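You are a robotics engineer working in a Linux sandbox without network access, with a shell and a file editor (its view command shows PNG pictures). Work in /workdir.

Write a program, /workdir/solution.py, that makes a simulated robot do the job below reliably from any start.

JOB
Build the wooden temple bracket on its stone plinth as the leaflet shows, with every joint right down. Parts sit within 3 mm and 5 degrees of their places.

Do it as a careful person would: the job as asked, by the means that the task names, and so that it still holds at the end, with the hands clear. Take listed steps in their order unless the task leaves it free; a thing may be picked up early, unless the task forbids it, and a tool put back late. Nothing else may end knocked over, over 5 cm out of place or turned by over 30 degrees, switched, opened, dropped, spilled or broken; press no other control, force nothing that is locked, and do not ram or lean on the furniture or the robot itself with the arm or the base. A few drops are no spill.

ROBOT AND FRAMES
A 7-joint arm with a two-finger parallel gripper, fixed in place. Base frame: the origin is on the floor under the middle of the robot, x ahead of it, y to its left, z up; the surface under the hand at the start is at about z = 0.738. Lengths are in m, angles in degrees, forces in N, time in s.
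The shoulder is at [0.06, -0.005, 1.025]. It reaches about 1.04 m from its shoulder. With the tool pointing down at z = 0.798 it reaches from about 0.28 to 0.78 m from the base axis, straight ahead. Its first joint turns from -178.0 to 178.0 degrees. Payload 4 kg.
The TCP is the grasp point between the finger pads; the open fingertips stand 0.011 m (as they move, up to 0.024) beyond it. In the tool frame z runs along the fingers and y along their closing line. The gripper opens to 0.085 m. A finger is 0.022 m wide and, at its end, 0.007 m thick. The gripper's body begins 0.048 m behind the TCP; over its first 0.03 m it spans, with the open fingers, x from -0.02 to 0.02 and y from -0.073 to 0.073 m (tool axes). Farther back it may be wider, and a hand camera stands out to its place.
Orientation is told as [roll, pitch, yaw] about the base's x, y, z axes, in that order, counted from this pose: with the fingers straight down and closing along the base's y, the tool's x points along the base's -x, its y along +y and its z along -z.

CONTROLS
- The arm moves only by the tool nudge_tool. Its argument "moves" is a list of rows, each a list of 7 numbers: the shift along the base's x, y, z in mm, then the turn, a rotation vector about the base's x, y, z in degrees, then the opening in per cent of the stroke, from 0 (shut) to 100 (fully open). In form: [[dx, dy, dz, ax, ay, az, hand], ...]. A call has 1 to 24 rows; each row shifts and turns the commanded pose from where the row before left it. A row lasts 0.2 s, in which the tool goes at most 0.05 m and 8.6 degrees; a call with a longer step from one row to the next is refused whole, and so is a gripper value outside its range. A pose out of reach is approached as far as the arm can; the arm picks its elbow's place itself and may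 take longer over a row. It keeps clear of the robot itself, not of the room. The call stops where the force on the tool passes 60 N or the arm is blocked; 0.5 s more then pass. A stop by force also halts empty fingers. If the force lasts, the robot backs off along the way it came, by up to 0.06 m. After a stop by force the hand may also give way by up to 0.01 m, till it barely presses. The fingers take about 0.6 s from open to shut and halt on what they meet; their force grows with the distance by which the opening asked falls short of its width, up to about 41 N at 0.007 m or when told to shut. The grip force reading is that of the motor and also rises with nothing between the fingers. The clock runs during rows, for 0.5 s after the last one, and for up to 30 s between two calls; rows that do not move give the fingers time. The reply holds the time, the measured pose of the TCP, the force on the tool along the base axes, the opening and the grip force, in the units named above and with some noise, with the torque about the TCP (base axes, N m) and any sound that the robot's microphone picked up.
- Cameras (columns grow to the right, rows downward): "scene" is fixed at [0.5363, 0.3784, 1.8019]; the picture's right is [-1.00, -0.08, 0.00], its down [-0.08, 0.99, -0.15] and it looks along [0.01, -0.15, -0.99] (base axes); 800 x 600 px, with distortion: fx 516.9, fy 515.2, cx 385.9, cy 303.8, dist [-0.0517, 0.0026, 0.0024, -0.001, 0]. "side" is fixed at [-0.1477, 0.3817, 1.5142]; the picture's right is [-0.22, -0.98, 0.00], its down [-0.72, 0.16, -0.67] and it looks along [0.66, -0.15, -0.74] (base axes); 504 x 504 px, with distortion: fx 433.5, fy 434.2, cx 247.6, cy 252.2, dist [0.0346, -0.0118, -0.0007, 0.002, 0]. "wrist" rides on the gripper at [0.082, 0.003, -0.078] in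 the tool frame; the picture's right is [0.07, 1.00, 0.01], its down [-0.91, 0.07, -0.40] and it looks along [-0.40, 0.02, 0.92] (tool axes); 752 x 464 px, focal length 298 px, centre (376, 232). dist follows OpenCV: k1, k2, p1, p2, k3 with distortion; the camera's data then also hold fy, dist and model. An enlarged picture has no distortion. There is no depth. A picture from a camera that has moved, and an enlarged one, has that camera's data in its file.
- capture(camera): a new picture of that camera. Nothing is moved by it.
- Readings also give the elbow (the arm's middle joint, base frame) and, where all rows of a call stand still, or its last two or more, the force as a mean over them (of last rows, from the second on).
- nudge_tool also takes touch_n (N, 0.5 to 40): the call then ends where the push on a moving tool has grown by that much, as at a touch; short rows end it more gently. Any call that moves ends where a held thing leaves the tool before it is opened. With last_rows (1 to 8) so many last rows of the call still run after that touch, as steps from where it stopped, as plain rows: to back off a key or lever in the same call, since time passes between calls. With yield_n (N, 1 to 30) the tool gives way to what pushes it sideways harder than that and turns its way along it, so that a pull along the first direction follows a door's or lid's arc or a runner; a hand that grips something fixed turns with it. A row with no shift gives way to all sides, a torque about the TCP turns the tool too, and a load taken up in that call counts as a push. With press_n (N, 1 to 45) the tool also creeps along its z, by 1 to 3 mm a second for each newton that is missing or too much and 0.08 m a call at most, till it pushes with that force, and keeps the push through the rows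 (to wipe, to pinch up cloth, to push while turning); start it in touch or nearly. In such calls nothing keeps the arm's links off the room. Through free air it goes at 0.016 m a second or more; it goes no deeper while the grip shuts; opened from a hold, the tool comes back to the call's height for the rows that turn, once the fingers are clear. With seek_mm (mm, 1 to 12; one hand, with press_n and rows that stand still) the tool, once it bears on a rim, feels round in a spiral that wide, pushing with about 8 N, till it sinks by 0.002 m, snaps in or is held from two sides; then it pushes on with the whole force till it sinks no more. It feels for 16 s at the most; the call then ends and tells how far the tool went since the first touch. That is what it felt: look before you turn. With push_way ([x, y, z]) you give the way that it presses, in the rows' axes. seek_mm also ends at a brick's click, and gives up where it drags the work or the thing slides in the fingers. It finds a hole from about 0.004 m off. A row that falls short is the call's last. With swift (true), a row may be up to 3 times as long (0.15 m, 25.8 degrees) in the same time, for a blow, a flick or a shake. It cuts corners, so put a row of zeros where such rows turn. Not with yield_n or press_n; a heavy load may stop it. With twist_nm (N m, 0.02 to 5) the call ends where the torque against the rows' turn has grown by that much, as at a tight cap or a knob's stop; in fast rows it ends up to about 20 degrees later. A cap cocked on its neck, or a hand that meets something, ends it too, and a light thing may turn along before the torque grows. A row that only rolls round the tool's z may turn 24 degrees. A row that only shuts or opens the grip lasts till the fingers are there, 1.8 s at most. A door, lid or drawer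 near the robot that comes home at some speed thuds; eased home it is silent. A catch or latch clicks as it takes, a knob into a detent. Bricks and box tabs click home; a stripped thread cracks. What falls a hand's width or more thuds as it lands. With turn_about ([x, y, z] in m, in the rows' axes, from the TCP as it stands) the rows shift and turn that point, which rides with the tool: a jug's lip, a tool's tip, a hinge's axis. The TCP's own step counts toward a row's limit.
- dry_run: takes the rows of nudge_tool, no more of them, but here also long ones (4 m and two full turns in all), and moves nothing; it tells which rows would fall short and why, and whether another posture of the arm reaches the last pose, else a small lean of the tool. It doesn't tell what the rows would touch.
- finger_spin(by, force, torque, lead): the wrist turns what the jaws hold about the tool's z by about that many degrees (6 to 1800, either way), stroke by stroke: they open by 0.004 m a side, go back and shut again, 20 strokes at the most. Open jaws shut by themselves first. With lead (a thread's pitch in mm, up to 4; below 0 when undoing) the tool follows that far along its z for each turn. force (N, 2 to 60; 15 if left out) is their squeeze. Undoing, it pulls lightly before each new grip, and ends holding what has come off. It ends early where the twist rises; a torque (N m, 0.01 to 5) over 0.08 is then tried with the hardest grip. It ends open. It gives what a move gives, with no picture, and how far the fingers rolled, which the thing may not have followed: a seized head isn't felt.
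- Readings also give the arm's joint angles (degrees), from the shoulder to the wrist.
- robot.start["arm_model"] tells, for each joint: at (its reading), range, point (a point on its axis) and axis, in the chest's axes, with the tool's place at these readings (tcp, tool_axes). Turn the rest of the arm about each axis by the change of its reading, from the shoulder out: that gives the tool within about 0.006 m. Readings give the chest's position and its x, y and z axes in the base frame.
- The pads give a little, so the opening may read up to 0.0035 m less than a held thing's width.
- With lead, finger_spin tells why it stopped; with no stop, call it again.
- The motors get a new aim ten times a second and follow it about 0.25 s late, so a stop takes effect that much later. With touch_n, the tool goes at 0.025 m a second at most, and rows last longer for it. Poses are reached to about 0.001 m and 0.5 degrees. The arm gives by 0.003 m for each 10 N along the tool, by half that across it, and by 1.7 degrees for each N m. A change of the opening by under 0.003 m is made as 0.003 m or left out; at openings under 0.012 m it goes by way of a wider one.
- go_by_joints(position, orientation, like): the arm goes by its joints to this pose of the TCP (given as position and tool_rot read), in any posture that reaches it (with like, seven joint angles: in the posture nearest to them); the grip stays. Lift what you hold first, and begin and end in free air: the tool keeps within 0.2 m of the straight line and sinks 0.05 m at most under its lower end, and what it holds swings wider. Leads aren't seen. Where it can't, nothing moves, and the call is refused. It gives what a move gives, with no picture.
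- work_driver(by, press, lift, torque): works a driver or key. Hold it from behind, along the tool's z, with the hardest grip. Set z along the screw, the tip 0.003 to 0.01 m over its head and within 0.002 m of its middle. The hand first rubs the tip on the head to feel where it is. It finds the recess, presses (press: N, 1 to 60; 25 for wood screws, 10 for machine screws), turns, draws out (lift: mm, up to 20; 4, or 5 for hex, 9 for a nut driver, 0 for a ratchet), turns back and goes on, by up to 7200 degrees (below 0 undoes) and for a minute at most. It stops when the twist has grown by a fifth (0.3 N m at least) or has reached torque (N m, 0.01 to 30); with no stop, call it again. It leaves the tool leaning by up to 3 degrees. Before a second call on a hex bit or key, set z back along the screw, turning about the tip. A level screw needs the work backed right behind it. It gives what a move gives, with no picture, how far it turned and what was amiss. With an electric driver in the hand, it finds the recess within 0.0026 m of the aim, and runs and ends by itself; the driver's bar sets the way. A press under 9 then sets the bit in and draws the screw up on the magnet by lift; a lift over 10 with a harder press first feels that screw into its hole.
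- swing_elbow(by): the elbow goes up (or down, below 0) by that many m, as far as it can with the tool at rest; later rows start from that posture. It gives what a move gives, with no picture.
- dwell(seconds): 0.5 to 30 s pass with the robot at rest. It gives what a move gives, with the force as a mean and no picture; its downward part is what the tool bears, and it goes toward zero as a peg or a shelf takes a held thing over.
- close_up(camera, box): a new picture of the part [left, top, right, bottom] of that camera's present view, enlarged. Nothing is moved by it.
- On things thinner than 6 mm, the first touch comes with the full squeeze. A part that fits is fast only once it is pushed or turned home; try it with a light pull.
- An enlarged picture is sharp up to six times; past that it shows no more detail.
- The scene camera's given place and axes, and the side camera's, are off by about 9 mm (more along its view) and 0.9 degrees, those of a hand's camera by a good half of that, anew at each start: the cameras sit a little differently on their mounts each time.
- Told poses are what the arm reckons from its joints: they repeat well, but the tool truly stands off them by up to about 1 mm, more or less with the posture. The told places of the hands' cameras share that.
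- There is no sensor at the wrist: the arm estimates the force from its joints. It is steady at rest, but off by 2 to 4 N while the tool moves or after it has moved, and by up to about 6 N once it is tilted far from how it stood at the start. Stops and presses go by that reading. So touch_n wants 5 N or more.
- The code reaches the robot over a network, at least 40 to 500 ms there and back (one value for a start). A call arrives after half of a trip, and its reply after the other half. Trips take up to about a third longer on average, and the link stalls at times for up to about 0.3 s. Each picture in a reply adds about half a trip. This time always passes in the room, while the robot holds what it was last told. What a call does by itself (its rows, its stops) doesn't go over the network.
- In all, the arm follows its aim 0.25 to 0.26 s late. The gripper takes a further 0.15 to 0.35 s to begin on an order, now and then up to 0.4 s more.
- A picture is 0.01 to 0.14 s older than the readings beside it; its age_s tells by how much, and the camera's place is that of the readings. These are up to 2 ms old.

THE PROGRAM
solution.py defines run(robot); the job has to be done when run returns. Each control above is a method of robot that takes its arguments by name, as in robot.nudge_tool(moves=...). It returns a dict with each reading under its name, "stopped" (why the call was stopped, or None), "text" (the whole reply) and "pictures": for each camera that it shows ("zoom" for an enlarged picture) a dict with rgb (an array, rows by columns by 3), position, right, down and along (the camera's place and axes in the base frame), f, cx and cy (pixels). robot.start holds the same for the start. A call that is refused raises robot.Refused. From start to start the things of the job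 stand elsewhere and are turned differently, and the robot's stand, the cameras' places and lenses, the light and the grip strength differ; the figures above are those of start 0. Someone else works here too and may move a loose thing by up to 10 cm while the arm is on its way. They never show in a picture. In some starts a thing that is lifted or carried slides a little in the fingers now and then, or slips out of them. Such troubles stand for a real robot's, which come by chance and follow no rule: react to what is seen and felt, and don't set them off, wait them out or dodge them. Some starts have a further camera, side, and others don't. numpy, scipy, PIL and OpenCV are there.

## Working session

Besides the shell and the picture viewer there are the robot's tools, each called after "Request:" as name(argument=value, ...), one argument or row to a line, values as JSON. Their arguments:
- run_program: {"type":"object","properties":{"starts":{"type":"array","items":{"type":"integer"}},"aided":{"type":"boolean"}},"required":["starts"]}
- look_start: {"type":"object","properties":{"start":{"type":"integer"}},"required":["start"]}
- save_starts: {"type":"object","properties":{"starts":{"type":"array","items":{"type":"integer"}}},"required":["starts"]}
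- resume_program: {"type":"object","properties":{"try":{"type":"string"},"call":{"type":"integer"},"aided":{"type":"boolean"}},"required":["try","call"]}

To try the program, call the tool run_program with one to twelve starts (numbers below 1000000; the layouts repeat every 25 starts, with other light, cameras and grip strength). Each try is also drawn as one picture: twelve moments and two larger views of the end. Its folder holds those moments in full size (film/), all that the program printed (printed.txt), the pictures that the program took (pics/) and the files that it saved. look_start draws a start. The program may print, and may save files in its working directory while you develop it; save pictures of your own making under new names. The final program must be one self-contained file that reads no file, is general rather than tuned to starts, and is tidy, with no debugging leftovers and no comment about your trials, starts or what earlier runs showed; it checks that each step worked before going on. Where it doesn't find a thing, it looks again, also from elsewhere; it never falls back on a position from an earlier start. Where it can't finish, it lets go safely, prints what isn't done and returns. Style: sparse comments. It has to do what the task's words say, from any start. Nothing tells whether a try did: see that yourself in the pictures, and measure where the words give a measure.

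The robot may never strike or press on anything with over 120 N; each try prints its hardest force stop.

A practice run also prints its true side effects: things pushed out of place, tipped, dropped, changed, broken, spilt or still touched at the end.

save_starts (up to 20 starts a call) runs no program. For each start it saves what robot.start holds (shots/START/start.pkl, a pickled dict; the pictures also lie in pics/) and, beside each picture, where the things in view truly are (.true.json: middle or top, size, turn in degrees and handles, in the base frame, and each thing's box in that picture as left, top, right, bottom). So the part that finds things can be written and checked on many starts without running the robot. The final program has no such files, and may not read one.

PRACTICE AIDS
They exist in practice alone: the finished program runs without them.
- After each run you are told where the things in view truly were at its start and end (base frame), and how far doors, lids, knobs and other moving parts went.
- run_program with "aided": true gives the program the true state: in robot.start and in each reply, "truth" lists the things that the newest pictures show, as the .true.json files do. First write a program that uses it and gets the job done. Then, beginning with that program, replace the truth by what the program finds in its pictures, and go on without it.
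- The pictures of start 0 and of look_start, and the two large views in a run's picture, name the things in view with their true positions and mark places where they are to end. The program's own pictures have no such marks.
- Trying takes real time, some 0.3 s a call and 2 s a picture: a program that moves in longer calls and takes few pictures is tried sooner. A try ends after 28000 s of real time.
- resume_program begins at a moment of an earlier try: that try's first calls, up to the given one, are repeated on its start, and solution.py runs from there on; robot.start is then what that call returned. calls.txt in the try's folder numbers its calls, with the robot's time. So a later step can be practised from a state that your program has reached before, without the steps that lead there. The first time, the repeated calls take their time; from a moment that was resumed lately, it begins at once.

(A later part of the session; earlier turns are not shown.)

```bash
cd /workdir; cat src/a_geom.py src/b_fit.py
```

```text
"""Builds the temple bracket on its plinth. Lengths are in mm, angles in degrees."""
import collections
import copy
import functools
import itertools

import cv2
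import numpy as np
from scipy import ndimage
from scipy.optimize import least_squares
from scipy.spatial import ConvexHull, Delaunay, cKDTree
from scipy.spatial.transform import Rotation

X, Y, Z = np.eye(3)
DEBUG = None


class Trouble(Exception):
    """A step that did not work."""


def unit(v):
    return v / (np.linalg.norm(v, axis=-1, keepdims=True) + 1e-12)


def wrap(angle, period=360.0):
    return (angle + period / 2) % period - period / 2


def heading(v):
    return np.degrees(np.arctan2(v[1], v[0]))


def frame(origin=(0, 0, 0), axes=np.eye(3)):
    T = np.eye(4)
    T[:3, :3], T[:3, 3] = axes, origin
    return T


def turn(vector):
    return frame(axes=cv2.Rodrigues(np.radians(np.asarray(vector, float)))[0])


def turn_of(T):
    return Rotation.from_matrix(T[:3, :3]).as_rotvec(degrees=True)


def turn_between(a, b):
    axis = np.cross(a, b)
    return turn(unit(axis) * heading([a @ b, np.linalg.norm(axis)]))


def nearest(poses, other):
    return max(poses, key=lambda pose: (pose * other)[:3, :3].sum())


def inverse(T):
    return frame(-T[:3, :3].T @ T[:3, 3], T[:3, :3].T)


def apply(T, points):
    return np.asarray(points, float) @ T[:3, :3].T + T[:3, 3]


def about(point, T):
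    return frame(point) @ T @ frame(-np.asarray(point))


def raised(T, height):
    return frame(height * Z) @ T


def tilt_of(T):
    return np.degrees(np.arccos(np.clip(T[2, 2], -1, 1)))


def levelled(T):
    return frame(T[:3, 3]) @ turn(heading(T[:, 0]) * Z)


def span(reach, step):
    n = int(round(reach / step))
    return np.arange(-n, n + 1) * step


def box(xs, ys, zs):
    return np.array(list(itertools.product(xs, ys, zs)), float)


class Solids:
    """A union of convex solids."""

    def __init__(self, solids):
        self.solids = [np.asarray(s, float) for s in solids]
        self.hulls = [ConvexHull(s) for s in self.solids]
        planes = [np.unique(h.equations.round(6), axis=0) for h in self.hulls]
        self.first = np.cumsum([0] + [len(p) for p in planes[:-1]])
        self.planes = np.vstack(planes)
        self.corners = np.vstack(self.solids)
        self.low, self.high = self.corners.min(0), self.corners.max(0)
        self.middle, self.bounds = (self.low + self.high) / 2, box(*zip(self.low, self.high))
        self.radius = np.linalg.norm(self.high - self.middle)

    def depths(self, points):
        return points @ self.planes[:, :3].T + self.planes[:, 3]

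    def distance(self, points):
        return np.maximum.reduceat(self.depths(points), self.first, axis=1).min(1)

    def crossings(self, points, rays, grow):
        """How far along each ray, as a share of it, the last solid ends; 0 where the ray meets none."""
        slope = rays @ self.planes[:, :3].T + 1e-12
        cut = (grow - self.depths(points)) / slope
        enter = np.maximum.reduceat(np.where(slope < 0, cut, 0), self.first, axis=1)
        leave = np.minimum.reduceat(np.where(slope > 0, cut, 1), self.first, axis=1)
        return (leave * (enter < leave)).max(1)

    def hides(self, points, eye, shrink):
        """Tells for each point whether the line from it to the eye passes through a solid."""
        rays = eye - points + 1e-9
        ends = (self.low + shrink - points) / rays, (self.high - shrink - points) / rays
        near = np.maximum(np.minimum(*ends).max(1), 0) < np.maximum(*ends).min(1)
        if near.any():
            near[near] = self.crossings(points[near], rays[near], -shrink) > 0
        return near


BEVELS = {"stone": 1.2, "red": 0.8, "wood": 0.2, "blue": 0.42, "green": 0.42}


class Shape(Solids):
    """A part's form at nominal size, with points along its edges for matching pictures."""

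    def __init__(self, colour, symmetry, body, pegs=()):
        super().__init__(list(body) + list(pegs))
        self.colour, self.symmetry = colour, symmetry
        self.body = Solids(body)
        self.spots = [(colour, self.face_points(self.body, 5.0))]
        self.spots += [("wood", self.face_points(Solids([one]), 2.0)) for one in pegs]
        self.is_bar = self.high[0] > 2 * self.high[1]
        point, way, left, right = np.concatenate([e for h in self.hulls for e in self.edges(h)], axis=1)
        ring = np.radians(np.arange(2.6, 360, 5))
        across = np.cross(way, left)
        filled = np.mean([self.distance(point + 0.05 * (np.cos(a) * left + np.sin(a) * across)) < 0
                          for a in ring], axis=0)
        real = (np.abs(filled - 0.5) > 0.01) & (filled < 0.95)
        self.points, self.ways, self.left, self.right = point[real], way[real], left[real], right[real]
        bend = (self.left * self.right).sum(1)
        self.sharp = bend < 0.8
        self.convex = filled[real] < 0.5
        bevelled = self.convex & self.sharp & (self.body.distance(self.points) < 0.01)
        bevel = (BEVELS[colour] * (1 - bend) * bevelled)[:, None]
        self.left_lip = bevel * unit(bend[:, None] * self.left - self.right)
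        self.right_lip = bevel * unit(bend[:, None] * self.right - self.left)
        self.skin = np.vstack([self.corners, self.points[self.sharp], self.spots[0][1]])

    def face_points(self, solids, step):
        points = solids.middle + box(*[span(half, step) for half in solids.high - solids.middle])
        depths = solids.depths(points)
        nearest = np.abs(depths - solids.distance(points)[:, None]).argmin(1)
        gap = depths[np.arange(len(points)), nearest]
        points = (points - gap[:, None] * solids.planes[nearest, :3])[np.abs(gap) <= step / 2]
        return points[np.abs(self.distance(points)) < 0.01]

    @staticmethod
    def edges(hull):
        normals = hull.equations[:, :3]
        for i, k in itertools.product(range(len(normals)), range(3)):
            j = hull.neighbors[i, k]
            if j > i and normals[i] @ normals[j] < 0.999:
                a, b = hull.points[np.delete(hull.simplices[i], k)]
                length = np.linalg.norm(b - a)
                n = int(round(min(length / 2, 2.5 * length ** 0.5)))
                if length > 2.2:
                    t = (np.arange(n)[:, None] + 0.75) / (n + 0.5)
                    yield np.array(np.broadcast_arrays(a + t * (b - a), unit(b - a), normals[i], normals[j]))


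HALF, SLOT, CHAMFER = 9.0, 9.3, 1.2
INNER, OUTER = 43.0, 82.0
SLAB, BOSS = 26.0, 34.0


def stack(*levels):
    return np.vstack([box((-r, r), (-r, r), [z]) for r, z in levels])


def drum(*levels):
    a = np.radians(np.arange(0, 360, 10))
    return np.vstack([np.c_[r * np.cos(a), r * np.sin(a), 0 * a + z] for r, z in levels])


def peg(x, half, low, high):
    return stack((half, low), (half, high - CHAMFER), (half - CHAMFER, high)) + x * X


def block(foot, half, waist, floor, top, crossed):
    def ear(inner, z):
        return box((inner, half) if crossed else (-half, half), (inner, half), [z])

    one = np.vstack([ear(SLOT, floor), ear(SLOT, top - CHAMFER), ear(SLOT + CHAMFER, top)])
    ears = [one * (x, y, 1) for x in ((1, -1) if crossed else (1,)) for y in (1, -1)]
    return Shape("wood", 90 if crossed else 180, [stack((foot, 0), (half, waist), (half, floor))] + ears)


def bar(colour, height, end, notches, pegs=()):
    """Blue bars are notched from above, green ones from below."""
    mouth, back = (height, 0) if colour == "blue" else (0, height)
    lip = mouth + CHAMFER * np.sign(back - mouth)

    def cheek(x, side):
        return [(x + side * SLOT, back), (x + side * SLOT, lip), (x + side * (SLOT + CHAMFER), mouth)]

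    starts = [[(-x, z) for x, z in end]] + [cheek(x, 1) for x in notches]
    stops = [cheek(x, -1) for x in notches] + [end]
    outlines = [a + b for a, b in zip(starts, stops)]
    outlines += [list(itertools.product((x - SLOT, x + SLOT), (back, height / 2))) for x in notches]
    body = [[(x, y, z) for x, z in outline for y in (-HALF, HALF)] for outline in outlines]
    return Shape(colour, 180, body, [peg(x, 4, height, height + 6) for x in pegs])


def bracket_arm(colour, half, pegs):
    end = [(half - x, z) for x, z in ((0, 24), (0, 16), (1.9, 10.7), (5.9, 5.9), (13, 1.85), (24, 0))]
    return bar(colour, 24, end, [0], pegs)


def beam(colour):
    return bar(colour, 20, [(106, 20), (106, 5), (102, 0)], [-OUTER, OUTER])


SHAPES = {
    "plinth": Shape("stone", 90, [stack((64.7, 2), (64.7, SLAB)), drum((34, SLAB), (34, 29.3), (33.4, 30.3), (26, BOSS))],
                    [peg(0, 8, BOSS, 48)]),
    "column": Shape("red", 90, [drum((19, 0), (19, 50), (18.7, 51), (18, 51.7), (17, 52))], [peg(0, 7, 52, 62)]),
    "large cross block": block(19, 26, 11, 18, 30, True),
    "small cross block": block(11.5, 15, 7, 12, 20, True),
    "grooved block": block(11.5, 15, 7, 12, 20, False),
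    "short blue arm": bracket_arm("blue", 58, (-INNER, INNER)),
    "short green arm": bracket_arm("green", 58, (-INNER, 0, INNER)),
    "long blue arm": bracket_arm("blue", 97, (-OUTER, OUTER)),
    "long green arm": bracket_arm("green", 97, (-OUTER, OUTER)),
    "blue beam": beam("blue"),
    "green beam": beam("green"),
}


class Part:
    def __init__(self, kind, pose, scale):
        self.kind, self.shape, self.pose, self.scale = kind, SHAPES[kind], pose, scale
        self.quality = self.evidence = 0.0

    def at(self, pose):
        return Part(self.kind, pose, self.scale)

    def world(self, points):
        return apply(self.pose, np.asarray(points) * self.scale)

    def local(self, points):
        return apply(inverse(self.pose), points) / self.scale

    @property
    def centre(self):
        return self.world(self.shape.middle)

    @property
    def corners(self):
        return self.world(self.shape.corners)

    @property
    def bounds(self):
        return self.world(self.shape.bounds)

    @property
    def radius(self):
        return self.scale * self.shape.radius

    def hides(self, points, eye):
        return self.shape.hides(self.local(points), self.local(eye), 0.15)


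def alike(part):
    """The poses in which a part looks the same as it does now."""
    return [part.pose @ turn(yaw * Z) for yaw in range(0, 360, part.shape.symmetry)]


def mismatch(part, other):
    return min(np.linalg.norm(part.at(pose).bounds - other.bounds, axis=1).max() for pose in alike(part))


def fingertip(opening):
    """How far the fingertips stand beyond the TCP."""
    return np.sqrt(57 ** 2 - (opening / 2 - 5) ** 2) - 32.5


def finger_boxes(opening):
    y, tip = opening / 2, fingertip(opening)
    side = [box((-11, 11), (y, y + 7), (tip - 38, tip)),
            box((-7.5, 7.5), (y + 7, y + 13.5), (tip - 38, tip - 6.5)),
            box((-14, 14), (y, y + 22), (tip - 50, tip - 37)),
            np.vstack([box((-20, 20), (0, 40), (-78, -48)), box((-20, 20), (y + 6, y + 31), (-70, tip - 44))])]
    return side + [b * (1, -1, 1) for b in side]


class Mount:
    """The correction from a camera's told place to its true one."""

    def __init__(self):
        self.error = np.eye(4)


def told_pose(picture):
    u, _, vt = np.linalg.svd(np.array([picture["right"], picture["down"], picture["along"]]).T)
    return frame(1000 * np.array(picture["position"]), u @ vt)


class View:
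    """A picture with its camera; the screen is the part of the robot that may stand in the way."""

    def __init__(self, picture, mount, screen=None):
        self.f, self.centre = picture["f"], np.array([picture["cx"], picture["cy"]], float)
        self.matrix = np.array([[self.f, 0, self.centre[0]], [0, self.f, self.centre[1]], [0, 0, 1]])
        self.rgb = np.ascontiguousarray(picture["rgb"], np.uint8)
        self.size = np.array(self.rgb.shape[1::-1])
        if picture.get("dist") is not None:
            lens = self.matrix.copy()
            lens[1, 1] = picture.get("fy", self.f)
            self.rgb = cv2.undistort(self.rgb, lens, np.array(picture["dist"], float), None, self.matrix)
        self.told = told_pose(picture)
        self.mount, self.screen = mount, screen
        self.drift = np.zeros(3)

    @property
    def pose(self):
        pose = self.told @ self.mount.error
        pose[:3, 3] += self.drift
        return pose

    @property
    def eye(self):
        return self.pose[:3, 3]

    def project(self, points):
        q = apply(inverse(self.pose), points)
        return self.centre + self.f * q[..., :2] / np.maximum(q[..., 2:], 1.0)

    def rays(self, pixels):
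        q = (np.asarray(pixels, float) - self.centre) / self.f
        return unit(np.concatenate([q, np.ones_like(q[..., :1])], axis=-1) @ self.pose[:3, :3].T)

    def ground(self, pixels, height):
        rays = self.rays(pixels)
        return self.eye + rays * ((height - self.eye[2]) / rays[..., 2])[..., None]

    def pixel_size(self, point):
        return max(apply(inverse(self.pose), point)[2], 30.0) / self.f

    def frames(self, part):
        pixels = self.project(part.bounds)
        return (pixels.max(0) > 0).all() and (pixels.min(0) < self.size).all()

    def near(self, part, scenery):
        """Those of the scenery that could hide some of the part."""
        sights = np.array([p.centre for p in [part, *scenery]]) - self.eye
        sizes = np.arcsin(np.minimum([p.radius for p in [part, *scenery]] / np.linalg.norm(sights, axis=1), 1))
        apart = np.arccos(np.clip(unit(sights[1:]) @ unit(sights[0]), -1, 1))
        return list(itertools.compress(scenery, apart < sizes[1:] + sizes[0]))

    def silhouette(self, parts):
        mask = np.zeros(self.rgb.shape[:2], np.uint8)
        for part in filter(self.frames, parts):
            for solid in part.shape.solids:
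                outline = cv2.convexHull((8 * self.project(part.world(solid))).astype(np.int32))
                cv2.fillConvexPoly(mask, outline, 1, shift=3)
        return mask

    def shows(self, points, parts=()):
        pixels = self.project(points)
        seen = ((pixels > 3) & (pixels < self.size - 4)).all(1)
        eye = self.eye
        if self.screen is not None and seen.any():
            seen[seen] = ~self.screen.hides(points[seen], eye, -0.7)
        for part in parts:
            if seen.any():
                seen[seen] = ~part.hides(points[seen], eye)
        return seen

    def sample(self, pixels):
        maps = pixels.reshape(len(pixels), -1, 2).astype(np.float32)
        colours = cv2.remap(self.rgb, maps, None, cv2.INTER_LINEAR, borderMode=cv2.BORDER_REPLICATE)
        return colours.reshape(pixels.shape[:-1] + (3,)).astype(np.float32)


class Trace:
    """A part's visible edge points in one view, with the picture's contrast across each."""

    def __init__(self, view, part, scenery, reach, stride):
        self.view, self.part = view, part
        shape = part.shape
        sight = part.local(view.eye) - shape.points
        left, right = (sight * shape.left).sum(1) > 0, (sight * shape.right).sum(1) > 0
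        outline = (left != right) & shape.convex
        end_on = np.abs((unit(sight) * shape.ways).sum(1)) > 0.96
        index = np.flatnonzero((outline | (shape.sharp & (left | right))) & ~end_on)[::stride]
        index = index[view.shows(part.world(shape.points[index]), scenery)]
        self.count = len(index)
        if not self.count:
            return
        self.index, self.outline = index, outline[index]
        # A bevelled edge shows its farther lip as the outline where the bevel itself is in sight.
        on_left = ((sight * (shape.left + shape.right)).sum(1) > 0) != left
        share = np.where(outline, on_left, 0.5)[:, None]
        self.points = (shape.points + share * shape.left_lip + (1 - share) * shape.right_lip)[index]
        self.weight = np.where(self.outline, 1.0, 0.5)
        world = part.world(self.points)
        self.origin = view.project(world)
        along = unit(view.project(part.world(self.points + 0.1 * shape.ways[index])) - self.origin)
        self.normal = along[:, ::-1] * (1, -1)
        self.mm = apply(inverse(view.pose), world)[:, 2] / view.f
        self.pixel = float(np.median(self.mm))
        self.half = int(reach / self.pixel) + 4
        steps = np.arange(-self.half - 1, self.half + 2)
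        line = self.origin[:, None] + steps[:, None] * self.normal[:, None]
        colours = np.mean([view.sample(line + k * along[:, None]) for k in (-2, -1, 0, 1, 2)], axis=0)
        change = ndimage.gaussian_filter1d(colours, 0.9, axis=1, order=1, mode="nearest")[:, 1:-1]
        grey = change.mean(2)
        level = ndimage.uniform_filter1d(colours.mean(2), 15, axis=1, mode="nearest")[:, 1:-1]
        self.contrast = np.sqrt(grey ** 2 + 2 * ((change - grey[..., None]) ** 2).sum(2)) / (level + 30)
        usual = 0.012 if shape.colour == "stone" else 0.025
        excess = np.maximum(self.contrast - max(2.5 * np.percentile(self.contrast, 35), usual / 4), 0)
        self.strength = excess / (excess + usual)
        before, here, after = self.contrast[:, :-2], self.contrast[:, 1:-1], self.contrast[:, 2:]
        self.peaks = self.strength[:, 1:-1] * ((here > before) & (here >= after))
        self.places = steps[2:-2] + np.clip(0.5 * (after - before) / np.maximum(2 * here - before - after, 1e-9), -1, 1)

    def offsets(self, world):
        return ((self.view.project(world) - self.origin) * self.normal).sum(-1)

    def slopes(self, world):
        """Pixels across the edge for each mm that a point moves in the base frame."""
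        pose = self.view.pose
        q = apply(inverse(pose), world)
        slope = np.c_[self.normal, -(self.normal * q[:, :2]).sum(1) / q[:, 2]]
        return (slope * self.view.f / q[:, 2:]) @ pose[:3, :3].T

    def match(self, world, tolerance):
        """Gives the way to the likeliest picture edge, in mm, and how far to trust it."""
        gaps = (self.places - self.offsets(world)[:, None]) * self.mm[:, None]
        trust = self.peaks * np.exp(-0.5 * (gaps / max(tolerance, 0.8 * self.pixel)) ** 2)
        best = np.arange(self.count), trust.argmax(1)
        return gaps[best], trust[best]

    def agreement(self):
        """Sums of matched and of all edge weight, apart for edges along and across the part."""
        trust = self.match(self.part.world(self.points), 0.3)[1]
        weight = np.where(self.outline, 1.0, 0.25)
        lengthwise = (np.abs(self.part.shape.ways[self.index, 0]) > 0.7).astype(int)
        return np.array([np.bincount(lengthwise, w, 2) for w in (weight * np.minimum(trust / 0.4, 1), weight)])


def trace_all(views, parts, others, reach, stride=1):
    scenery = list(parts) + [p for p in others if p not in parts]
    traces = [Trace(view, part, view.near(part, scenery), reach, stride)
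              for view in views for part in parts if view.frames(part)]
    return [t for t in traces if t.count >= 6]


class Freedom:
    """A small rigid motion that a fit may give some parts, in the axes of a frame, with its likely size."""

    def __init__(self, parts, axes, spread):
        self.parts, self.axes, self.spread = list(parts), axes, np.array(spread, float) + 1e-5
        self.total = np.zeros(len(self.spread))

    def affects(self, trace):
        return trace.part in self.parts

    def columns(self, trace, world, slopes):
        return self.twist_columns(self.axes, world, slopes)

    @staticmethod
    def twist_columns(axes, world, slopes):
        return np.c_[slopes @ axes[:3, :3], np.radians(np.cross(world - axes[:3, 3], slopes) @ axes[:3, :3])]

    def motion(self, step):
        return self.axes @ frame(step[:3]) @ turn(step[3:]) @ inverse(self.axes)

    def advance(self, step):
        motion = self.motion(step)
        for part in self.parts:
            part.pose = motion @ part.pose
        self.axes = self.axes @ frame(step[:3])


class MountFreedom(Freedom):
    def __init__(self, mount, spread):
        super().__init__([], None, spread)
        self.mount = mount

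    def affects(self, trace):
        return trace.view.mount is self.mount

    def columns(self, trace, world, slopes):
        return -self.twist_columns(trace.view.pose, world, slopes)

    def advance(self, step):
        self.mount.error = self.mount.error @ frame(step[:3]) @ turn(step[3:])


class DriftFreedom(Freedom):
    """The arm's own error of place in the posture where some views were taken."""

    def __init__(self, views, spread):
        super().__init__([], None, [spread] * 3)
        self.views, self.total = views, views[0].drift.copy()

    def affects(self, trace):
        return trace.view in self.views

    def columns(self, trace, world, slopes):
        return -slopes

    def advance(self, step):
        for view in self.views:
            view.drift = view.drift + step


class ScaleFreedom(Freedom):
    def __init__(self, parts, spread):
        super().__init__(parts, None, [spread])

    def columns(self, trace, world, slopes):
        return ((world - trace.part.pose[:3, 3]) * slopes).sum(1, keepdims=True)

    def advance(self, step):
        for part in self.parts:
            part.scale *= 1 + step[0]


def loose(part, shift, yaw, height=0.0, tilt=0.0):
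    return Freedom([part], frame(part.centre), [shift, shift, height, tilt, tilt, yaw])


def fit(views, parts, freedoms, others=(), rounds=(1.0, 0.4)):
    """Moves the freedoms till the parts' edges lie on the pictures' edges, and rates each part."""
    bounds = np.cumsum([0] + [len(f.spread) for f in freedoms])
    slots = [np.arange(a, b) for a, b in zip(bounds, bounds[1:])]
    stiffness = np.concatenate([f.spread for f in freedoms]) ** -2
    for start in rounds:
        traces = trace_all(views, parts, others, 3 * start + 1)
        for tolerance in start * np.array([1, 1, 0.8, 0.65, 0.5, 0.5]):
            lhs, rhs = np.diag(stiffness), -stiffness * np.concatenate([f.total for f in freedoms])
            for trace in traces:
                active = [i for i, f in enumerate(freedoms) if f.affects(trace)]
                if active:
                    world = trace.part.world(trace.points)
                    gaps, trust = trace.match(world, tolerance)
                    slopes = trace.slopes(world) * trace.mm[:, None]
                    J = np.hstack([freedoms[i].columns(trace, world, slopes) for i in active])
                    weighted = J.T * (trust * trace.weight / (0.3 ** 2 + (0.7 * trace.pixel) ** 2))
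                    index = np.concatenate([slots[i] for i in active])
                    lhs[np.ix_(index, index)] += weighted @ J
                    rhs[index] += weighted @ gaps
            step = np.linalg.solve(lhs, rhs)
            for freedom, slot in zip(freedoms, slots):
                freedom.advance(step[slot])
                freedom.total += step[slot]
    for part in parts:
        matched, total = sum((t.agreement() for t in traces if t.part is part), np.zeros((2, 2)))
        share = np.sqrt(total)
        part.evidence = total.sum()
        part.quality = float((matched / (total + 1e-9)) @ share / (share.sum() + 1e-9))


def search(views, freedom, reach, step, others=()):
    """Tries a grid of motions within reach and makes the one that meets most edges; gives its score."""
    reach = np.array(reach, float)
    corners = apply(inverse(freedom.axes), np.vstack([p.corners for p in freedom.parts]))
    levers = [np.radians(np.linalg.norm(np.delete(corners, k, axis=1), axis=1).max()) for k in range(3)]
    steps = step / np.array([1, 1, 1] + levers)
    travel = np.linalg.norm(reach[:3]) + reach[3:] @ levers
    stride = 1 + sum(len(p.shape.points) for p in freedom.parts) // 500
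    traces = trace_all(views, freedom.parts, others, 1.2 * travel + step, stride)
    grid = np.stack(np.meshgrid(*map(span, reach, steps), indexing="ij"), -1).reshape(-1, 6).astype(np.float32)
    scores, total = np.zeros(len(grid)), 5.0
    for trace in traces:
        world = trace.part.world(trace.points)
        J = freedom.columns(trace, world, trace.slopes(world)).astype(np.float32)
        width = max(0.7 * step / trace.pixel, 0.8)
        bell = np.exp(-0.5 * (span(2 * width, 1) / width) ** 2)
        peaks = np.pad(trace.peaks, ((0, 0), (1, 1)))
        table = np.exp(ndimage.grey_dilation(np.log(peaks + 1e-4), structure=np.log(bell)[None])).astype(np.float32)
        rows = np.arange(trace.count) * table.shape[1]
        for k in range(0, len(grid), 4000):
            cells = np.clip(grid[k:k + 4000] @ J.T + (trace.half + 0.5), 0, 2 * trace.half).astype(np.int32)
            scores[k:k + 4000] += table.ravel()[cells + rows] @ trace.weight.astype(np.float32)
        total += trace.weight.sum()
    scores = scores / total - 0.01 * ((grid / (reach + 1e-9)) ** 2).sum(1)
    freedom.advance(grid[scores.argmax()].astype(float))
    return scores.max()
```

```bash
cd /workdir; cat src/c_arm.py src/e_plan.py
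```

```text
DOWN = np.diag([-1.0, 1, -1, 1])
STROKE = 85.0


def pointing(position, yaw, pitch=0.0):
    """A tool pose; a positive pitch brings the camera to the upper side."""
    return frame(position) @ turn(yaw * Z) @ DOWN @ turn(pitch * Y)


def limb(a, b, radius):
    way = unit(b - a)
    side = unit(np.cross(way, way[[1, 2, 0]] * (1, -2, 3)))
    ring = [radius * apply(turn(angle * way), side) for angle in range(0, 360, 45)]
    return np.vstack([a + ring, b + ring])


class Arm:
    def __init__(self, robot):
        self.robot = robot
        start = robot.start
        model = start["arm_model"]
        joints = 1000 * (np.vstack([model["point"], model["tcp"]])[1::2] + start["chest position"])
        self.shoulder = joints[0]
        self.upper, self.fore, self.hand = np.linalg.norm(np.diff(joints, axis=0), axis=1)
        self.reach = self.upper + self.fore - 13
        self.mounts = {name: Mount() for name in start["pictures"]}
        self.read(start)
        self.aim, self.asked = self.pose, self.opening
        self.first = {name: self.view(name, picture) for name, picture in start["pictures"].items()}
        self.camera = inverse(self.pose) @ self.first["wrist"].told

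    def read(self, reply):
        axes = Rotation.from_euler("xyz", reply["tool_rot"], degrees=True).as_matrix()
        self.pose = frame(1000 * np.array(reply["position"]), axes) @ DOWN
        self.opening = 1000 * reply["opening"]
        self.elbow = 1000 * np.array(reply["elbow"])
        self.joints = np.array(reply["joint angles"])
        self.force = np.array(reply["ft_force"])

    def wrist(self, tool):
        return apply(tool, -self.hand * Z)

    def posture(self, tool):
        """The elbow's place and the last joint's angle with the elbow up, or None out of reach."""
        line = self.wrist(tool) - self.shoulder
        length = np.linalg.norm(line)
        if length > self.reach or length < 270 or np.hypot(*line[:2]) < 215:
            return None
        along = (self.upper ** 2 - self.fore ** 2 + length ** 2) / (2 * length)
        up = unit(Z - line * line[2] / length ** 2)
        elbow = line * along / length + up * np.sqrt(self.upper ** 2 - along ** 2)
        forearm = unit(line - elbow)
        hinge = np.cross(forearm, tool[:3, 2])
        if not -0.38 < forearm @ tool[:3, 2] < 0.98 or hinge @ np.cross(Z, line) < 0:
            return None
        return self.shoulder + elbow, heading([-hinge @ tool[:3, 1], hinge @ tool[:3, 0]])

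    def leaned(self, tool, most, pivot=None):
        """The pose itself where it is in reach, else tipped by as little as will do."""
        pivot = tool[:3, 3] if pivot is None else pivot
        axis = unit(np.cross(tool[:3, 2], pivot - self.shoulder))
        for angle in sorted(span(most, 0.5 if most < 20 else 1.5), key=abs):
            pose = about(pivot, turn(angle * axis)) @ tool
            if self.posture(pose):
                return pose
        return None

    def follow(self, poses, opening=None, pace=40.0, rest=0, **options):
        """Goes through the poses; tells whether the tool came to the last one unhindered."""
        if opening is not None:
            self.asked = opening
        hand = float(np.clip(100 * self.asked / STROKE, 0, 100))
        rows = []
        for a, b in zip([self.aim] + poses, poses):
            step = np.r_[b[:3, 3] - a[:3, 3], turn_of(b @ inverse(a))]
            n = 1 + int(max(np.linalg.norm(step[:3]) / pace, np.linalg.norm(step[3:]) / 8.5))
            rows += [(step / n).tolist() + [hand]] * n
            self.aim = b
        rows += [[0.0] * 6 + [hand]] * rest
        for k in range(0, len(rows), 24):
            reply = self.robot.nudge_tool(moves=rows[k:k + 24], **options)
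            self.read(reply)
            if reply["stopped"]:
                DEBUG and DEBUG('stopped', reply['stopped'], self.force)
                self.aim = self.pose
                return False
        # The commanded pose creeps on long ways, so the reckoning leans on the reading.
        share = min(1.0, 0.3 + np.abs(rows)[:, :6].sum() / 150)
        self.aim = frame(share * (self.pose - self.aim)[:3, 3]) @ self.aim
        return True

    def home_in(self, tool, tolerance, pace=8.0):
        """Goes to a pose near by, and corrects what is left till the reading is within the tolerance."""
        for _ in range(4):
            if not self.follow([tool], pace=pace, rest=1):
                raise Trouble("the hand was stopped on its way")
            if np.linalg.norm((self.pose - tool)[:3, 3] * (1, 1, 0.5)) < tolerance:
                return

    def grip(self, opening):
        return self.follow([], opening, rest=2)

    def jump(self, tool):
        """Goes by the joints to a pose in free air, with the elbow up."""
        like = [heading(self.wrist(tool) - self.shoulder), 30, 0, 80, 0, 65, self.posture(tool)[1]]
        angles = Rotation.from_matrix((tool @ DOWN)[:3, :3]).as_euler("xyz", degrees=True)
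        self.read(self.robot.go_by_joints(position=(tool[:3, 3] / 1000).tolist(), orientation=angles.tolist(),
                                          like=[float(angle) for angle in like]))
        self.aim = tool

    def view(self, camera, picture):
        solids = [apply(self.pose, b) for b in finger_boxes(self.opening)]
        if camera != "wrist":
            wrist = self.wrist(self.pose)
            solids += [limb(self.shoulder, self.elbow, 60), limb(self.elbow, wrist, 60),
                       limb(apply(self.pose, -70 * Z), apply(self.pose, -(self.hand + 50) * Z), 58),
                       apply(self.pose, box((0, 105), (-35, 35), (-190, -60)))]
        return View(picture, self.mounts[camera], Solids(solids))

    def picture(self, camera, window=None):
        if window is None:
            picture = self.robot.capture(camera=camera)["pictures"][camera]
        else:
            picture = self.robot.close_up(camera=camera, box=[int(edge) for edge in window])["pictures"]["zoom"]
        if camera == "wrist":
            self.pose = told_pose(picture) @ inverse(self.camera)
        return self.view(camera, picture)

    def preview(self, camera, tool):
        """What a camera would have in sight with the tool at that pose."""
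        view = copy.copy(self.first[camera])
        view.screen, view.drift = None, np.zeros(3)
        if camera == "wrist":
            view.told = tool @ self.camera
        return view

    def look(self, points, camera="wrist", border=8.0):
        """A picture, enlarged as far as it still holds the points."""
        view = self.preview(camera, self.pose)
        pixels = view.project(np.vstack([points + step for step in box(*[(-border, border)] * 3)]))
        low, high = np.clip([pixels.min(0), pixels.max(0)], 0, view.size)
        half = view.size * max(((high - low) / view.size).max(), 1 / 6) / 2
        middle = np.clip((low + high) / 2, half, view.size - half)
        return self.picture(camera, np.r_[middle - half, middle + half])


@functools.lru_cache(None)
def fingers(opening):
    return Solids(finger_boxes(opening))


@functools.lru_cache(None)
def envelope(kind, scale):
    return Solids([scale * SHAPES[kind].bounds])


class Space:
    """What the hand and its load have to keep clear of."""

    def __init__(self, arm, table, parts, clutter):
        self.arm, self.table = arm, table
        skins = [part.world(part.shape.skin) for part in parts]
        self.points = np.vstack([clutter, *skins])
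        self.doubt = np.zeros(len(self.points))
        self.doubt[:len(clutter)] = np.where(clutter[:, 2] > table + 70, 18, 10)
        self.housing = Solids([box((-38, 38), (-44, 44), (-150, -76)),
                               limb(-135 * Z, -(arm.hand + 45) * Z, 52),
                               box((0, 82), (-48, 48), (-205, -140)),
                               arm.camera[:3, 3] + box((-24, 24), (-21, 21), (-40, 10))])
        self.forearm = Solids([limb(0 * Z, arm.fore * Z, 70)])

    def passage(self, solids, pose, margin, ray):
        offsets = self.points - apply(pose, solids.middle)
        share = np.clip(offsets @ ray / (ray @ ray), 0, 1)
        near = np.linalg.norm(offsets - share[:, None] * ray, axis=1) < solids.radius + margin + self.doubt
        if not near.any():
            return 0.0
        points = apply(inverse(pose), self.points[near])
        return solids.crossings(points, -ray @ pose[:3, :3], margin + self.doubt[near, None]).max()

    def blocked(self, tool, opening, margin, load=None, ray=500 * Z):
        """How far the hand must go along the ray till nothing more is in its way; 0 where all is free."""
        bodies = [(fingers(round(opening)), tool, margin), (self.housing, tool, margin + 3)]
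        if load is not None:
            bodies.append((envelope(load.kind, load.scale), tool @ load.pose, 1.5 * margin - 6))
        if posture := self.arm.posture(tool):
            wrist = self.arm.wrist(tool)
            bodies.append((self.forearm, frame(wrist) @ turn_between(Z, posture[0] - wrist), margin))
        sunk = self.table + margin - min(apply(tool, solids.corners)[:, 2].min() for solids, _, _ in bodies[:2])
        return max(sunk, np.linalg.norm(ray) * max(self.passage(*body, ray) for body in bodies))

    def route(self, start, goal, opening, load):
        """Poses up to the goal that pass over all that is on the way, no higher than need be."""
        shift = goal[:3, 3] - start[:3, 3]
        for swing in sorted(wrap(heading(goal[:, 1]) - heading(start[:, 1])) + span(360, 360), key=abs)[:2]:
            rest = turn_of(inverse(turn(swing * Z) @ start) @ goal)
            n = 1 + int(max(np.linalg.norm(shift) / 24, np.hypot(swing, np.linalg.norm(rest)) / 7.5))
            line = [frame(start[:3, 3] + t * shift, (turn(t * swing * Z) @ start @ turn(t * rest))[:3, :3])
                    for t in np.linspace(0, 1, 2 * n + 1)]
            margins = np.minimum(11, 1 + 4 * (n - np.abs(span(n, 1))))
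            lifts = np.zeros(len(line))
            for _ in range(6):
                poses = [self.arm.leaned(raised(pose, lift), 70) for pose, lift in zip(line, lifts)]
                if any(pose is None for pose in poses):
                    break
                if np.abs(np.diff([self.arm.posture(pose)[1] for pose in poses])).max() > 90:
                    break
                more = np.array([self.blocked(p, opening, m, load) for p, m in zip(poses, margins)])
                if more.max() < 1:
                    return poses[::2] + [goal]
                lifts = np.maximum(lifts, ndimage.maximum_filter1d((lifts + more + 2) * (more > 0), 5))
                lifts = np.minimum(np.maximum.accumulate(lifts), np.maximum.accumulate(lifts[::-1])[::-1])
        raise Trouble("no free way for the hand")

    def workable(self, tool, rise, lean=0):
        """The lean that the arm needs to work at a pose and to rise from it; None if it can't."""
        poses = [self.arm.leaned(tool, lean), self.arm.leaned(raised(tool, rise), 1.5 * lean)]
        if any(pose is None or abs(self.arm.posture(pose)[1]) > 172 for pose in poses):
            return None
        return np.linalg.norm(turn_of(poses[1] @ inverse(tool)))

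    def room(self, tool, width, load, ray):
        """The widest of a few gaps that the fingers can keep to a part here; None if there's no room."""
        for gap, margin in ((7, 3), (4.5, 2.5), (3, 1.5), (1.8, 0.5)):
            if not self.blocked(tool, width + 2 * gap, margin, load, ray):
                return gap
        return None


GRIP_DEPTHS = {"column": (24,), "large cross block": (22,), "small cross block": (16,), "grooved block": (15, 11),
               "short blue arm": (10,), "short green arm": (10,), "long blue arm": (13, 9),
               "long green arm": (13, 9), "blue beam": (10, 7), "green beam": (13, 10, 7)}


class Grasp:
    def __init__(self, part, tool, width, depth, cost):
        self.part, self.hold = part, inverse(tool) @ part.pose
        self.width, self.depth, self.cost = width, depth, cost
        self.gap, self.way = None, Z

    @property
    def tool(self):
        return self.part.pose @ inverse(self.hold)

    def backed(self, distance):
        return frame(distance * self.way) @ self.tool


def grasps(part):
    """Ways to take a part by two of its sides, each with a cost for how far it is from the handiest."""
    axes = part.pose[:3, :3].T
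    closings = [sign * axis for axis in axes for sign in (1, -1)]
    if part.kind == "column":
        level = unit(np.cross(axes[2], Z) + 1e-3 * axes[0])
        closings = [apply(turn(a * axes[2]), level) for a in range(0, 360, 30 if abs(axes[2, 2]) > 0.9 else 180)]
    for closing in closings:
        if abs(closing[2]) > 0.6:
            continue
        down = unit(closing * closing[2] - Z)
        square = frame(part.world(part.shape.body.middle), np.c_[np.cross(closing, down), closing, down])
        length, width, height = np.ptp(apply(inverse(square), part.world(part.shape.body.corners)), axis=0)
        if width > 62:
            continue
        # Off the middle, the fingers miss an arm's notch and the camera sees a beam's end.
        offsets = {0: 0.0}
        if "arm" in part.kind:
            offsets = {-23: 0.0, 23: 0.4} | ({-42: 0.7, 42: 0.9, -60: 2.0, 60: 2.0} if length > 150 else {})
        elif "beam" in part.kind:
            offsets = {30: 0.0, 42: 0.4, 0: 0.8, -30: 0.6, -44: 0.8, 55: 1.2, -56: 1.4}
        for (offset, cost), pitch, (shallow, depth) in itertools.product(
                offsets.items(), (15, 0, 30, -15, 45, -30, 53, 60, 68), enumerate(GRIP_DEPTHS[part.kind])):
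            depth = min(depth * part.scale, height - 3.5)
            sine, cosine = np.sin(np.radians(abs(pitch))), np.cos(np.radians(pitch))
            pad = (offset * part.scale, 0, depth - height / 2 - 11 * sine - 6 * cosine)
            tool = square @ frame(pad) @ turn(pitch * Y) @ frame((6 - fingertip(width)) * Z)
            yield Grasp(part, tool, width, depth, cost + ((pitch - 8) / 25) ** 2 + shallow * (1 + 2 * sine))


def cheapest(candidates, judge):
    """The candidate with the least whole cost; judge gives its further cost and a result, or None."""
    best = np.inf, None, None
    for candidate in sorted(candidates, key=lambda c: c.cost):
        if candidate.cost >= best[0] - 0.25:
            break
        verdict = judge(candidate)
        if verdict and candidate.cost + verdict[0] < best[0]:
            best = candidate.cost + verdict[0], candidate, verdict[1]
    return best


class Seat:
    """A part's place over the plinth, whose plaque faces -y; entry is how far the part sinks into its joint."""

    def __init__(self, step, kind, x, y, z, yaw, entry):
        self.step, self.kind, self.entry = step, kind, entry
        self.model = Part(kind, frame((x, y, z)) @ turn(yaw * Z), 1.0)
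        self.part, self.joints = None, []


def leaflet():
    def ring(radius, yaw):
        return [(radius * x, radius * y, yaw + 90 * abs(y)) for x, y in ((1, 0), (-1, 0), (0, 1), (0, -1))]

    middle, across = [(0, 0, 0)], [(0, 0, 90)]
    steps = [("plinth", 0, 0, middle), ("column", BOSS, 14, middle), ("large cross block", 86, 10, middle),
             ("short blue arm", 104, 12, middle), ("short green arm", 104, 24, across),
             ("small cross block", 128, 6, middle), ("grooved block", 128, 6, ring(INNER, 0)),
             ("long blue arm", 140, 8, middle), ("long green arm", 140, 24, across),
             ("grooved block", 164, 6, ring(OUTER, 90)),
             ("blue beam", 176, 8, ring(OUTER, 90)[2:]), ("green beam", 176, 20, ring(OUTER, 90)[:2])]
    seats = [Seat(number, kind, x, y, z, yaw, entry)
             for number, (kind, z, entry, places) in enumerate(steps, 1) for x, y, yaw in places]
    for lower, upper in itertools.combinations(seats, 2):
        skin = upper.model.world(upper.model.shape.skin)
        touching = skin[lower.model.shape.distance(lower.model.local(skin)) < 0.05]
        if len(touching) > 3:
            upper.joints.append((lower, (touching.min(0) + touching.max(0)) / 2))
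    return seats
```

```bash
cd /workdir; cat src/g_build.py src/z_run.py
```

```text
HOVER, DRAW = 24.0, 130.0


class Builder(Site):
    def nominal(self, seat):
        pose = seat.model.pose
        return Part(seat.kind, self.plinth.pose @ frame(self.scale * pose[:3, 3], pose[:3, :3]), self.scale)

    def target(self, seat):
        """Where a part must go to meet the parts below as they really sit, as square as their play allows."""
        part = self.nominal(seat)
        points = self.plinth.world([point for _, point in seat.joints])
        motions = [lower.part.pose @ inverse(self.nominal(lower).pose) for lower, _ in seat.joints]
        shifts = np.array([apply(motion, point) - point for motion, point in zip(motions, points)])
        levers = (points - points.mean(0)) * (1, 1, 0)
        if np.abs(levers).max() > 20:
            yaw = np.degrees(np.cross(levers, shifts)[:, 2].sum() / (levers ** 2).sum())
            play = 0.0 if "beam" in seat.kind else 0.3
        else:
            yaw, play = np.mean([turn_of(motion)[2] for motion in motions]), 2.0
        yaw -= np.clip(yaw, -play, play)
        return part.at(frame(shifts.mean(0)) @ about(points.mean(0), turn(yaw * Z)) @ part.pose)

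    def placing(self, space, held, width, seat):
        """The least cost of seating a part that is held so, and the part's pose for it."""
        options = []
        for pose in alike(self.nominal(seat)):
            tool = pose @ inverse(held)
            lean = space.workable(tool, seat.entry + 4, 8) if tool[2, 2] < -0.65 else None
            if lean is not None and not space.blocked(self.arm.leaned(tool, 8), width + 7, 1.2):
                options.append((0.6 * lean + (abs(self.arm.posture(self.arm.leaned(tool, 8))[1]) / 300) ** 2, pose))
        return min(options, key=lambda option: option[0], default=None)

    def picking(self, space, grasp):
        """The further cost of taking a part so, or None if the hand can't. From under the eaves it draws it out."""
        tool, load = grasp.tool, grasp.part.at(grasp.hold)
        if space.workable(tool, grasp.depth + HOVER) is None:
            return None
        grasp.way, grasp.gap = Z, space.room(tool, grasp.width, load, 500 * Z)
        if grasp.gap:
            return 8 / grasp.gap ** 2
        grasp.way = -tool[:3, 2]
        out = grasp.backed(DRAW)
        if grasp.way[2] > 0.9 or space.workable(out, 30) is None or space.blocked(out, grasp.width + 14, 3, load):
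            return None
        grasp.gap = space.room(tool, grasp.width, load, DRAW * grasp.way)
        return grasp.gap and 3 + 8 / grasp.gap ** 2

    def plan_direct(self, part, seat, instead=None, also=()):
        space, later = self.space(instead or part), self.space(instead or part, also)

        def judge(grasp):
            cost = self.picking(later, grasp)
            placing = cost and self.placing(space, grasp.hold, grasp.width, seat)
            return placing and (cost + placing[0], placing[1])

        return cheapest([grasp for grasp in grasps(part) if grasp.hold[2, 2] < -0.65], judge)

    def free_spots(self, space, held, width, attitude, start):
        """Places on the table where a held part can be set down in that attitude, the nearest first."""
        centre = self.plinth.pose[:3, 3]
        spots = centre + box(span(400, 20), span(400, 20), [0])
        away, out = np.linalg.norm(spots - centre, axis=1), np.linalg.norm((spots - self.arm.shoulder)[:, :2], axis=1)
        room = cKDTree(space.points[:, :2]).query(spots[:, :2])[0]
        costs = np.linalg.norm(spots - start, axis=1) + 0.5 * away - 5 * np.minimum(room, 65)
        good = (self.area.find_simplex(spots[:, :2]) >= 0) & (away > 170) & (out < 700) & (room > 24)
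        for spot in spots[good][np.argsort(costs[good])][:60]:
            for yaw in sorted(span(165, 15), key=abs):
                part = laid(held.kind, self.scale, turn(yaw * Z) @ attitude, spot)
                tool = part.pose @ inverse(held.pose)
                if (space.workable(tool, 40) is not None and not space.blocked(tool, width + 10, 2.5)
                        and not space.passage(envelope(part.kind, part.scale), part.pose, 12, 500 * Z)):
                    yield part

    def plan_staging(self, part, seat, also=()):
        """A grasp and a place on the table from which the part can be taken better."""
        space = self.space(part)

        def judge(grasp):
            if cost := self.picking(space, grasp):
                attitude = turn(heading(part.pose[:, 0]) * Z)
                spots = self.free_spots(space, part.at(grasp.hold), grasp.width, attitude, part.centre)
                for there in itertools.islice(spots, 0, 60, 5):
                    if self.plan_direct(there, seat, part, also)[1]:
                        return cost, there
            return None

        return cheapest(grasps(part), judge)

    def locate(self, part):
        """Looks closely at a loose part."""
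        view = self.arm.look(part.bounds, border=22)
        twin, others = part.at(part.pose), [p for p in self.parts if p is not part]
        search([view], loose(twin, 1, 1), [7, 7, 0, 0, 0, 3 if part.shape.is_bar else 10], 1.2, others)
        fit([view], [twin], [loose(twin, 3, 5, 0.5, 0.1)], others)
        DEBUG and DEBUG('locate', part.kind, twin.centre - part.centre, twin.quality, view=view, parts=[twin])
        if twin.quality < 0.65:
            self.lose(part)
            raise Trouble(f"the {part.kind} is not where it was")
        part.pose = twin.pose

    def see_held(self, view, others=()):
        """Measures how the part sits in the fingers."""
        tool, held = self.arm.pose, self.held
        pads = tool @ frame((fingertip(self.arm.opening) - 7) * Z)
        spin = 4 if held.kind == "column" else 0
        trials = []
        for reach, pitch in ((1.5, 0), (9, 0), (9, -9), (9, 9), (12, -20), (12, 20)):
            part = held.at(pads @ turn(pitch * Y) @ inverse(pads) @ tool @ held.pose)
            search([view], Freedom([part], pads, [1] * 6), [reach, 1, reach, 0, min(reach, 6), 0], reach / 9 + 0.6, others)
            fit([view], [part], [Freedom([part], pads, [1, 0.5, 1, 0.15, 1, 0.25]),
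                                 Freedom([part], part.pose, [0, 0, 0, 0, 0, spin])], others)
            trials.append(part)
            if part.quality > 0.8:
                break
        part = max(trials, key=lambda p: p.quality + 0.05 * (p is trials[0]))
        DEBUG and DEBUG('held', (inverse(tool) @ part.pose)[:3, 3] - held.pose[:3, 3], turn_of(inverse(tool) @ part.pose @ inverse(held.pose)), [p.quality for p in trials])
        if part.quality < 0.55:
            raise Trouble(f"the {held.kind} does not sit right in the fingers")
        held.pose = inverse(tool) @ part.pose
        return part

    def pick(self, grasp):
        arm, part = self.arm, grasp.part
        hover = grasp.depth + HOVER
        clear = DRAW if grasp.way[2] < 1 else hover
        self.travel(grasp.backed(clear), grasp.width + 2 * grasp.gap)
        try:
            if clear > hover:
                arm.home_in(grasp.backed(hover), 2, pace=15)
            self.locate(part)
            arm.home_in(grasp.backed(grasp.depth + 8), 0.8)
            if not arm.follow([grasp.tool], pace=4, touch_n=9):
                self.lose(part)
                raise Trouble(f"the fingers met something at the {part.kind}")
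            arm.grip(0)
            DEBUG and DEBUG('gripped', arm.opening, grasp.width, arm.force)
            if not -4.5 < arm.opening - grasp.width < 2:
                arm.grip(max(arm.opening, grasp.width) + 2 * grasp.gap)
                self.lose(part)
                raise Trouble(f"the fingers missed the {part.kind}")
        except Trouble:
            arm.follow([grasp.backed(clear)], pace=15)
            raise
        self.loose.remove(part)
        self.held, self.width = part.at(grasp.hold), arm.opening
        if not arm.follow([grasp.backed(clear if clear > hover else 14)], pace=7):
            raise Trouble(f"the {part.kind} did not come up")

    def let_go(self, opening, rise):
        arm = self.arm
        arm.grip(opening)
        self.held = None
        poses = [arm.leaned(raised(arm.aim, height), 25) for height in np.linspace(0, rise, 6)[1:]]
        arm.follow([pose for pose in poses if pose is not None], pace=10, rest=1)

    def set_down(self, there):
        arm = self.arm
        self.travel(raised(there.pose @ inverse(self.held.pose), 16))
        self.see_held(arm.look(self.held.at(arm.pose @ self.held.pose).bounds), self.parts)
        arm.follow([raised(there.pose @ inverse(self.held.pose), 6)])
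        arm.follow([there.pose @ inverse(self.held.pose)], pace=2, touch_n=7)
        self.let_go(arm.opening + 10, 35)
        self.loose.append(there)

    def see_tower(self, view, parts, others=()):
        """Brings the tower as a whole, and the given parts of it, into line with a picture."""
        tower, axis = self.tower, frame(self.plinth.centre)
        before = self.plinth.centre
        search([view], Freedom(tower, axis, [1] * 6), [2, 2, 0, 0, 0, 0], 0.7, others)
        freedoms = [Freedom(tower, axis, [1, 1, 0, 0, 0, 0.03]), Freedom(tower[1:], axis, [0.3, 0.3, 0, 0, 0, 0.5])]
        freedoms += [loose(part, 0.3, 0.5 if part.shape.is_bar else 1.5) for part in parts if part is not self.plinth]
        fit([view], tower, freedoms, [*others, *self.loose])
        quality = np.average([p.quality for p in tower], weights=[p.evidence + 1e-6 for p in tower])
        DEBUG and DEBUG('tower', self.plinth.centre - before, quality, [p.quality for p in parts], view=view, parts=tower + list(others))
        if quality < 0.45 or any(p.quality < 0.45 and p.evidence > 25 for p in parts):
            raise Trouble("the tower is not as it was")

    def sight(self, seat, way):
        """Sees the held part and its seat in one picture; gives the part and where it has to go."""
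        arm, lower = self.arm, [lower.part for lower, _ in seat.joints]
        part = self.held.at(arm.pose @ self.held.pose)
        view = arm.look(np.vstack([part.bounds, self.nominal(seat).bounds]), border=8 if part.shape.is_bar else 22)
        part = self.see_held(view, self.tower)
        self.see_tower(view, lower, [part])
        goal = part.at(nearest(alike(self.target(seat)), way))
        DEBUG and DEBUG('  sight', goal.local(part.pose[:3, 3]), turn_of(inverse(goal.pose) @ part.pose), 'F', arm.force)
        return part, goal

    def over(self, goal, height):
        tool = raised(goal.pose @ inverse(self.held.pose), height)
        leaned = self.arm.leaned(tool, 15, goal.pose[:3, 3] + height * Z)
        if leaned is None:
            raise Trouble("the seat is out of reach")
        return leaned

    def insert(self, seat, way):
        arm, entry = self.arm, seat.entry * self.scale
        goal = self.held.at(nearest(alike(self.target(seat)), way))
        self.travel(self.over(goal, entry + 16))
        part, goal = self.sight(seat, way)
        arm.home_in(self.over(goal, entry + 3), 0.6)
        part, goal = self.sight(seat, way)
        arm.follow([self.over(goal, height) for height in np.linspace(entry + 2, 0, int(entry / 1.5) + 3)], touch_n=8, rest=1)
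        part, goal = self.sight(seat, way)
        if abs(part.centre[2] - goal.centre[2]) > 2:
            arm.follow([self.over(goal, entry + 8)], pace=4)
            raise Trouble(f"the {seat.kind} does not go down")
        self.let_go(arm.opening + 7, 32)
        seat.part = part.at(nearest(alike(goal), self.nominal(seat).pose))
        self.check_seat(seat)

    def check_seat(self, seat):
        part = seat.part
        view = self.arm.look(part.bounds, border=8 if part.shape.is_bar else 25)
        self.see_tower(view, [part] + [lower.part for lower, _ in seat.joints])
        twin = part.at(part.pose)
        fit([view], [twin], [loose(twin, 2, 2, 2, 2)], [p for p in self.tower if p is not part])
        DEBUG and DEBUG('SEATED', seat.kind, self.nominal(seat).local(twin.pose[:3, 3]), turn_of(inverse(self.nominal(seat).pose) @ twin.pose), twin.quality)

    def candidates(self, kind):
        return sorted((part for part in self.loose if part.kind == kind),
                      key=lambda part: np.linalg.norm((part.centre - self.plinth.centre)[:2]))

    def make_room(self):
        """Moves those parts aside that the growing tower would shut in."""
        later = [seat for seat in self.seats if not seat.part]
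        for k, seat in enumerate(later):
            also = [self.nominal(other) for other in later[:k]]
            for part in self.candidates(seat.kind)[sum(p.kind == seat.kind for p in also):][:1]:
                space = self.space(part, also)
                if not any(self.picking(space, grasp) and grasp.way[2] == 1 for grasp in grasps(part)):
                    _, grasp, there = self.plan_staging(part, seat, also)
                    DEBUG and DEBUG('=== make room', part.kind, part.centre, there and there.centre)
                    if grasp:
                        self.pick(grasp)
                        self.set_down(there)

    def fill(self, seat):
        if not self.candidates(seat.kind):
            raise Trouble(f"no {seat.kind} is to be seen")
        for part in self.candidates(seat.kind):
            cost, grasp, way = self.plan_direct(part, seat)
            DEBUG and DEBUG('=== plan', seat.kind, part.centre, cost, grasp and (grasp.gap, grasp.depth, 180 - tilt_of(grasp.hold), grasp.hold[:3, 3]))
            if grasp:
                self.pick(grasp)
                return self.insert(seat, way)
            cost, grasp, there = self.plan_staging(part, seat)
            DEBUG and DEBUG('=== staging', cost, there and there.centre)
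            if grasp:
                self.pick(grasp)
                return self.set_down(there)
        raise Trouble(f"the hand can't get at the {seat.kind}")

    def recover(self):
        arm = self.arm
        if self.held:
            arm.follow([], rest=4)
            DEBUG and DEBUG('opening', arm.opening, self.width, arm.pose[:3, 3])
            if arm.opening < 4:
                self.hints.append(arm.pose[:3, 3])
                self.held = None
            else:
                raise SystemError("held")
        self.find_missing()

    def build(self):
        failures = 0
        while failures < 5 and (seat := next((seat for seat in self.seats if not seat.part), None)):
            DEBUG and DEBUG('state', self)
            try:
                if self.area is None:
                    self.survey()
                    continue
                self.recover()
                if seat.kind == "column":
                    self.make_room()
                self.fill(seat)
                failures *= not seat.part
            except (Trouble, self.arm.robot.Refused) as trouble:
                DEBUG and DEBUG('TROUBLE', seat.kind, trouble)
                failures += 1
        DEBUG and DEBUG('state', self)
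        self.travel(self.lookout(45), STROKE)
        DEBUG and DEBUG('END', sum(not seat.part for seat in self.seats))


def run(robot):
    Builder(Arm(robot)).build()
```

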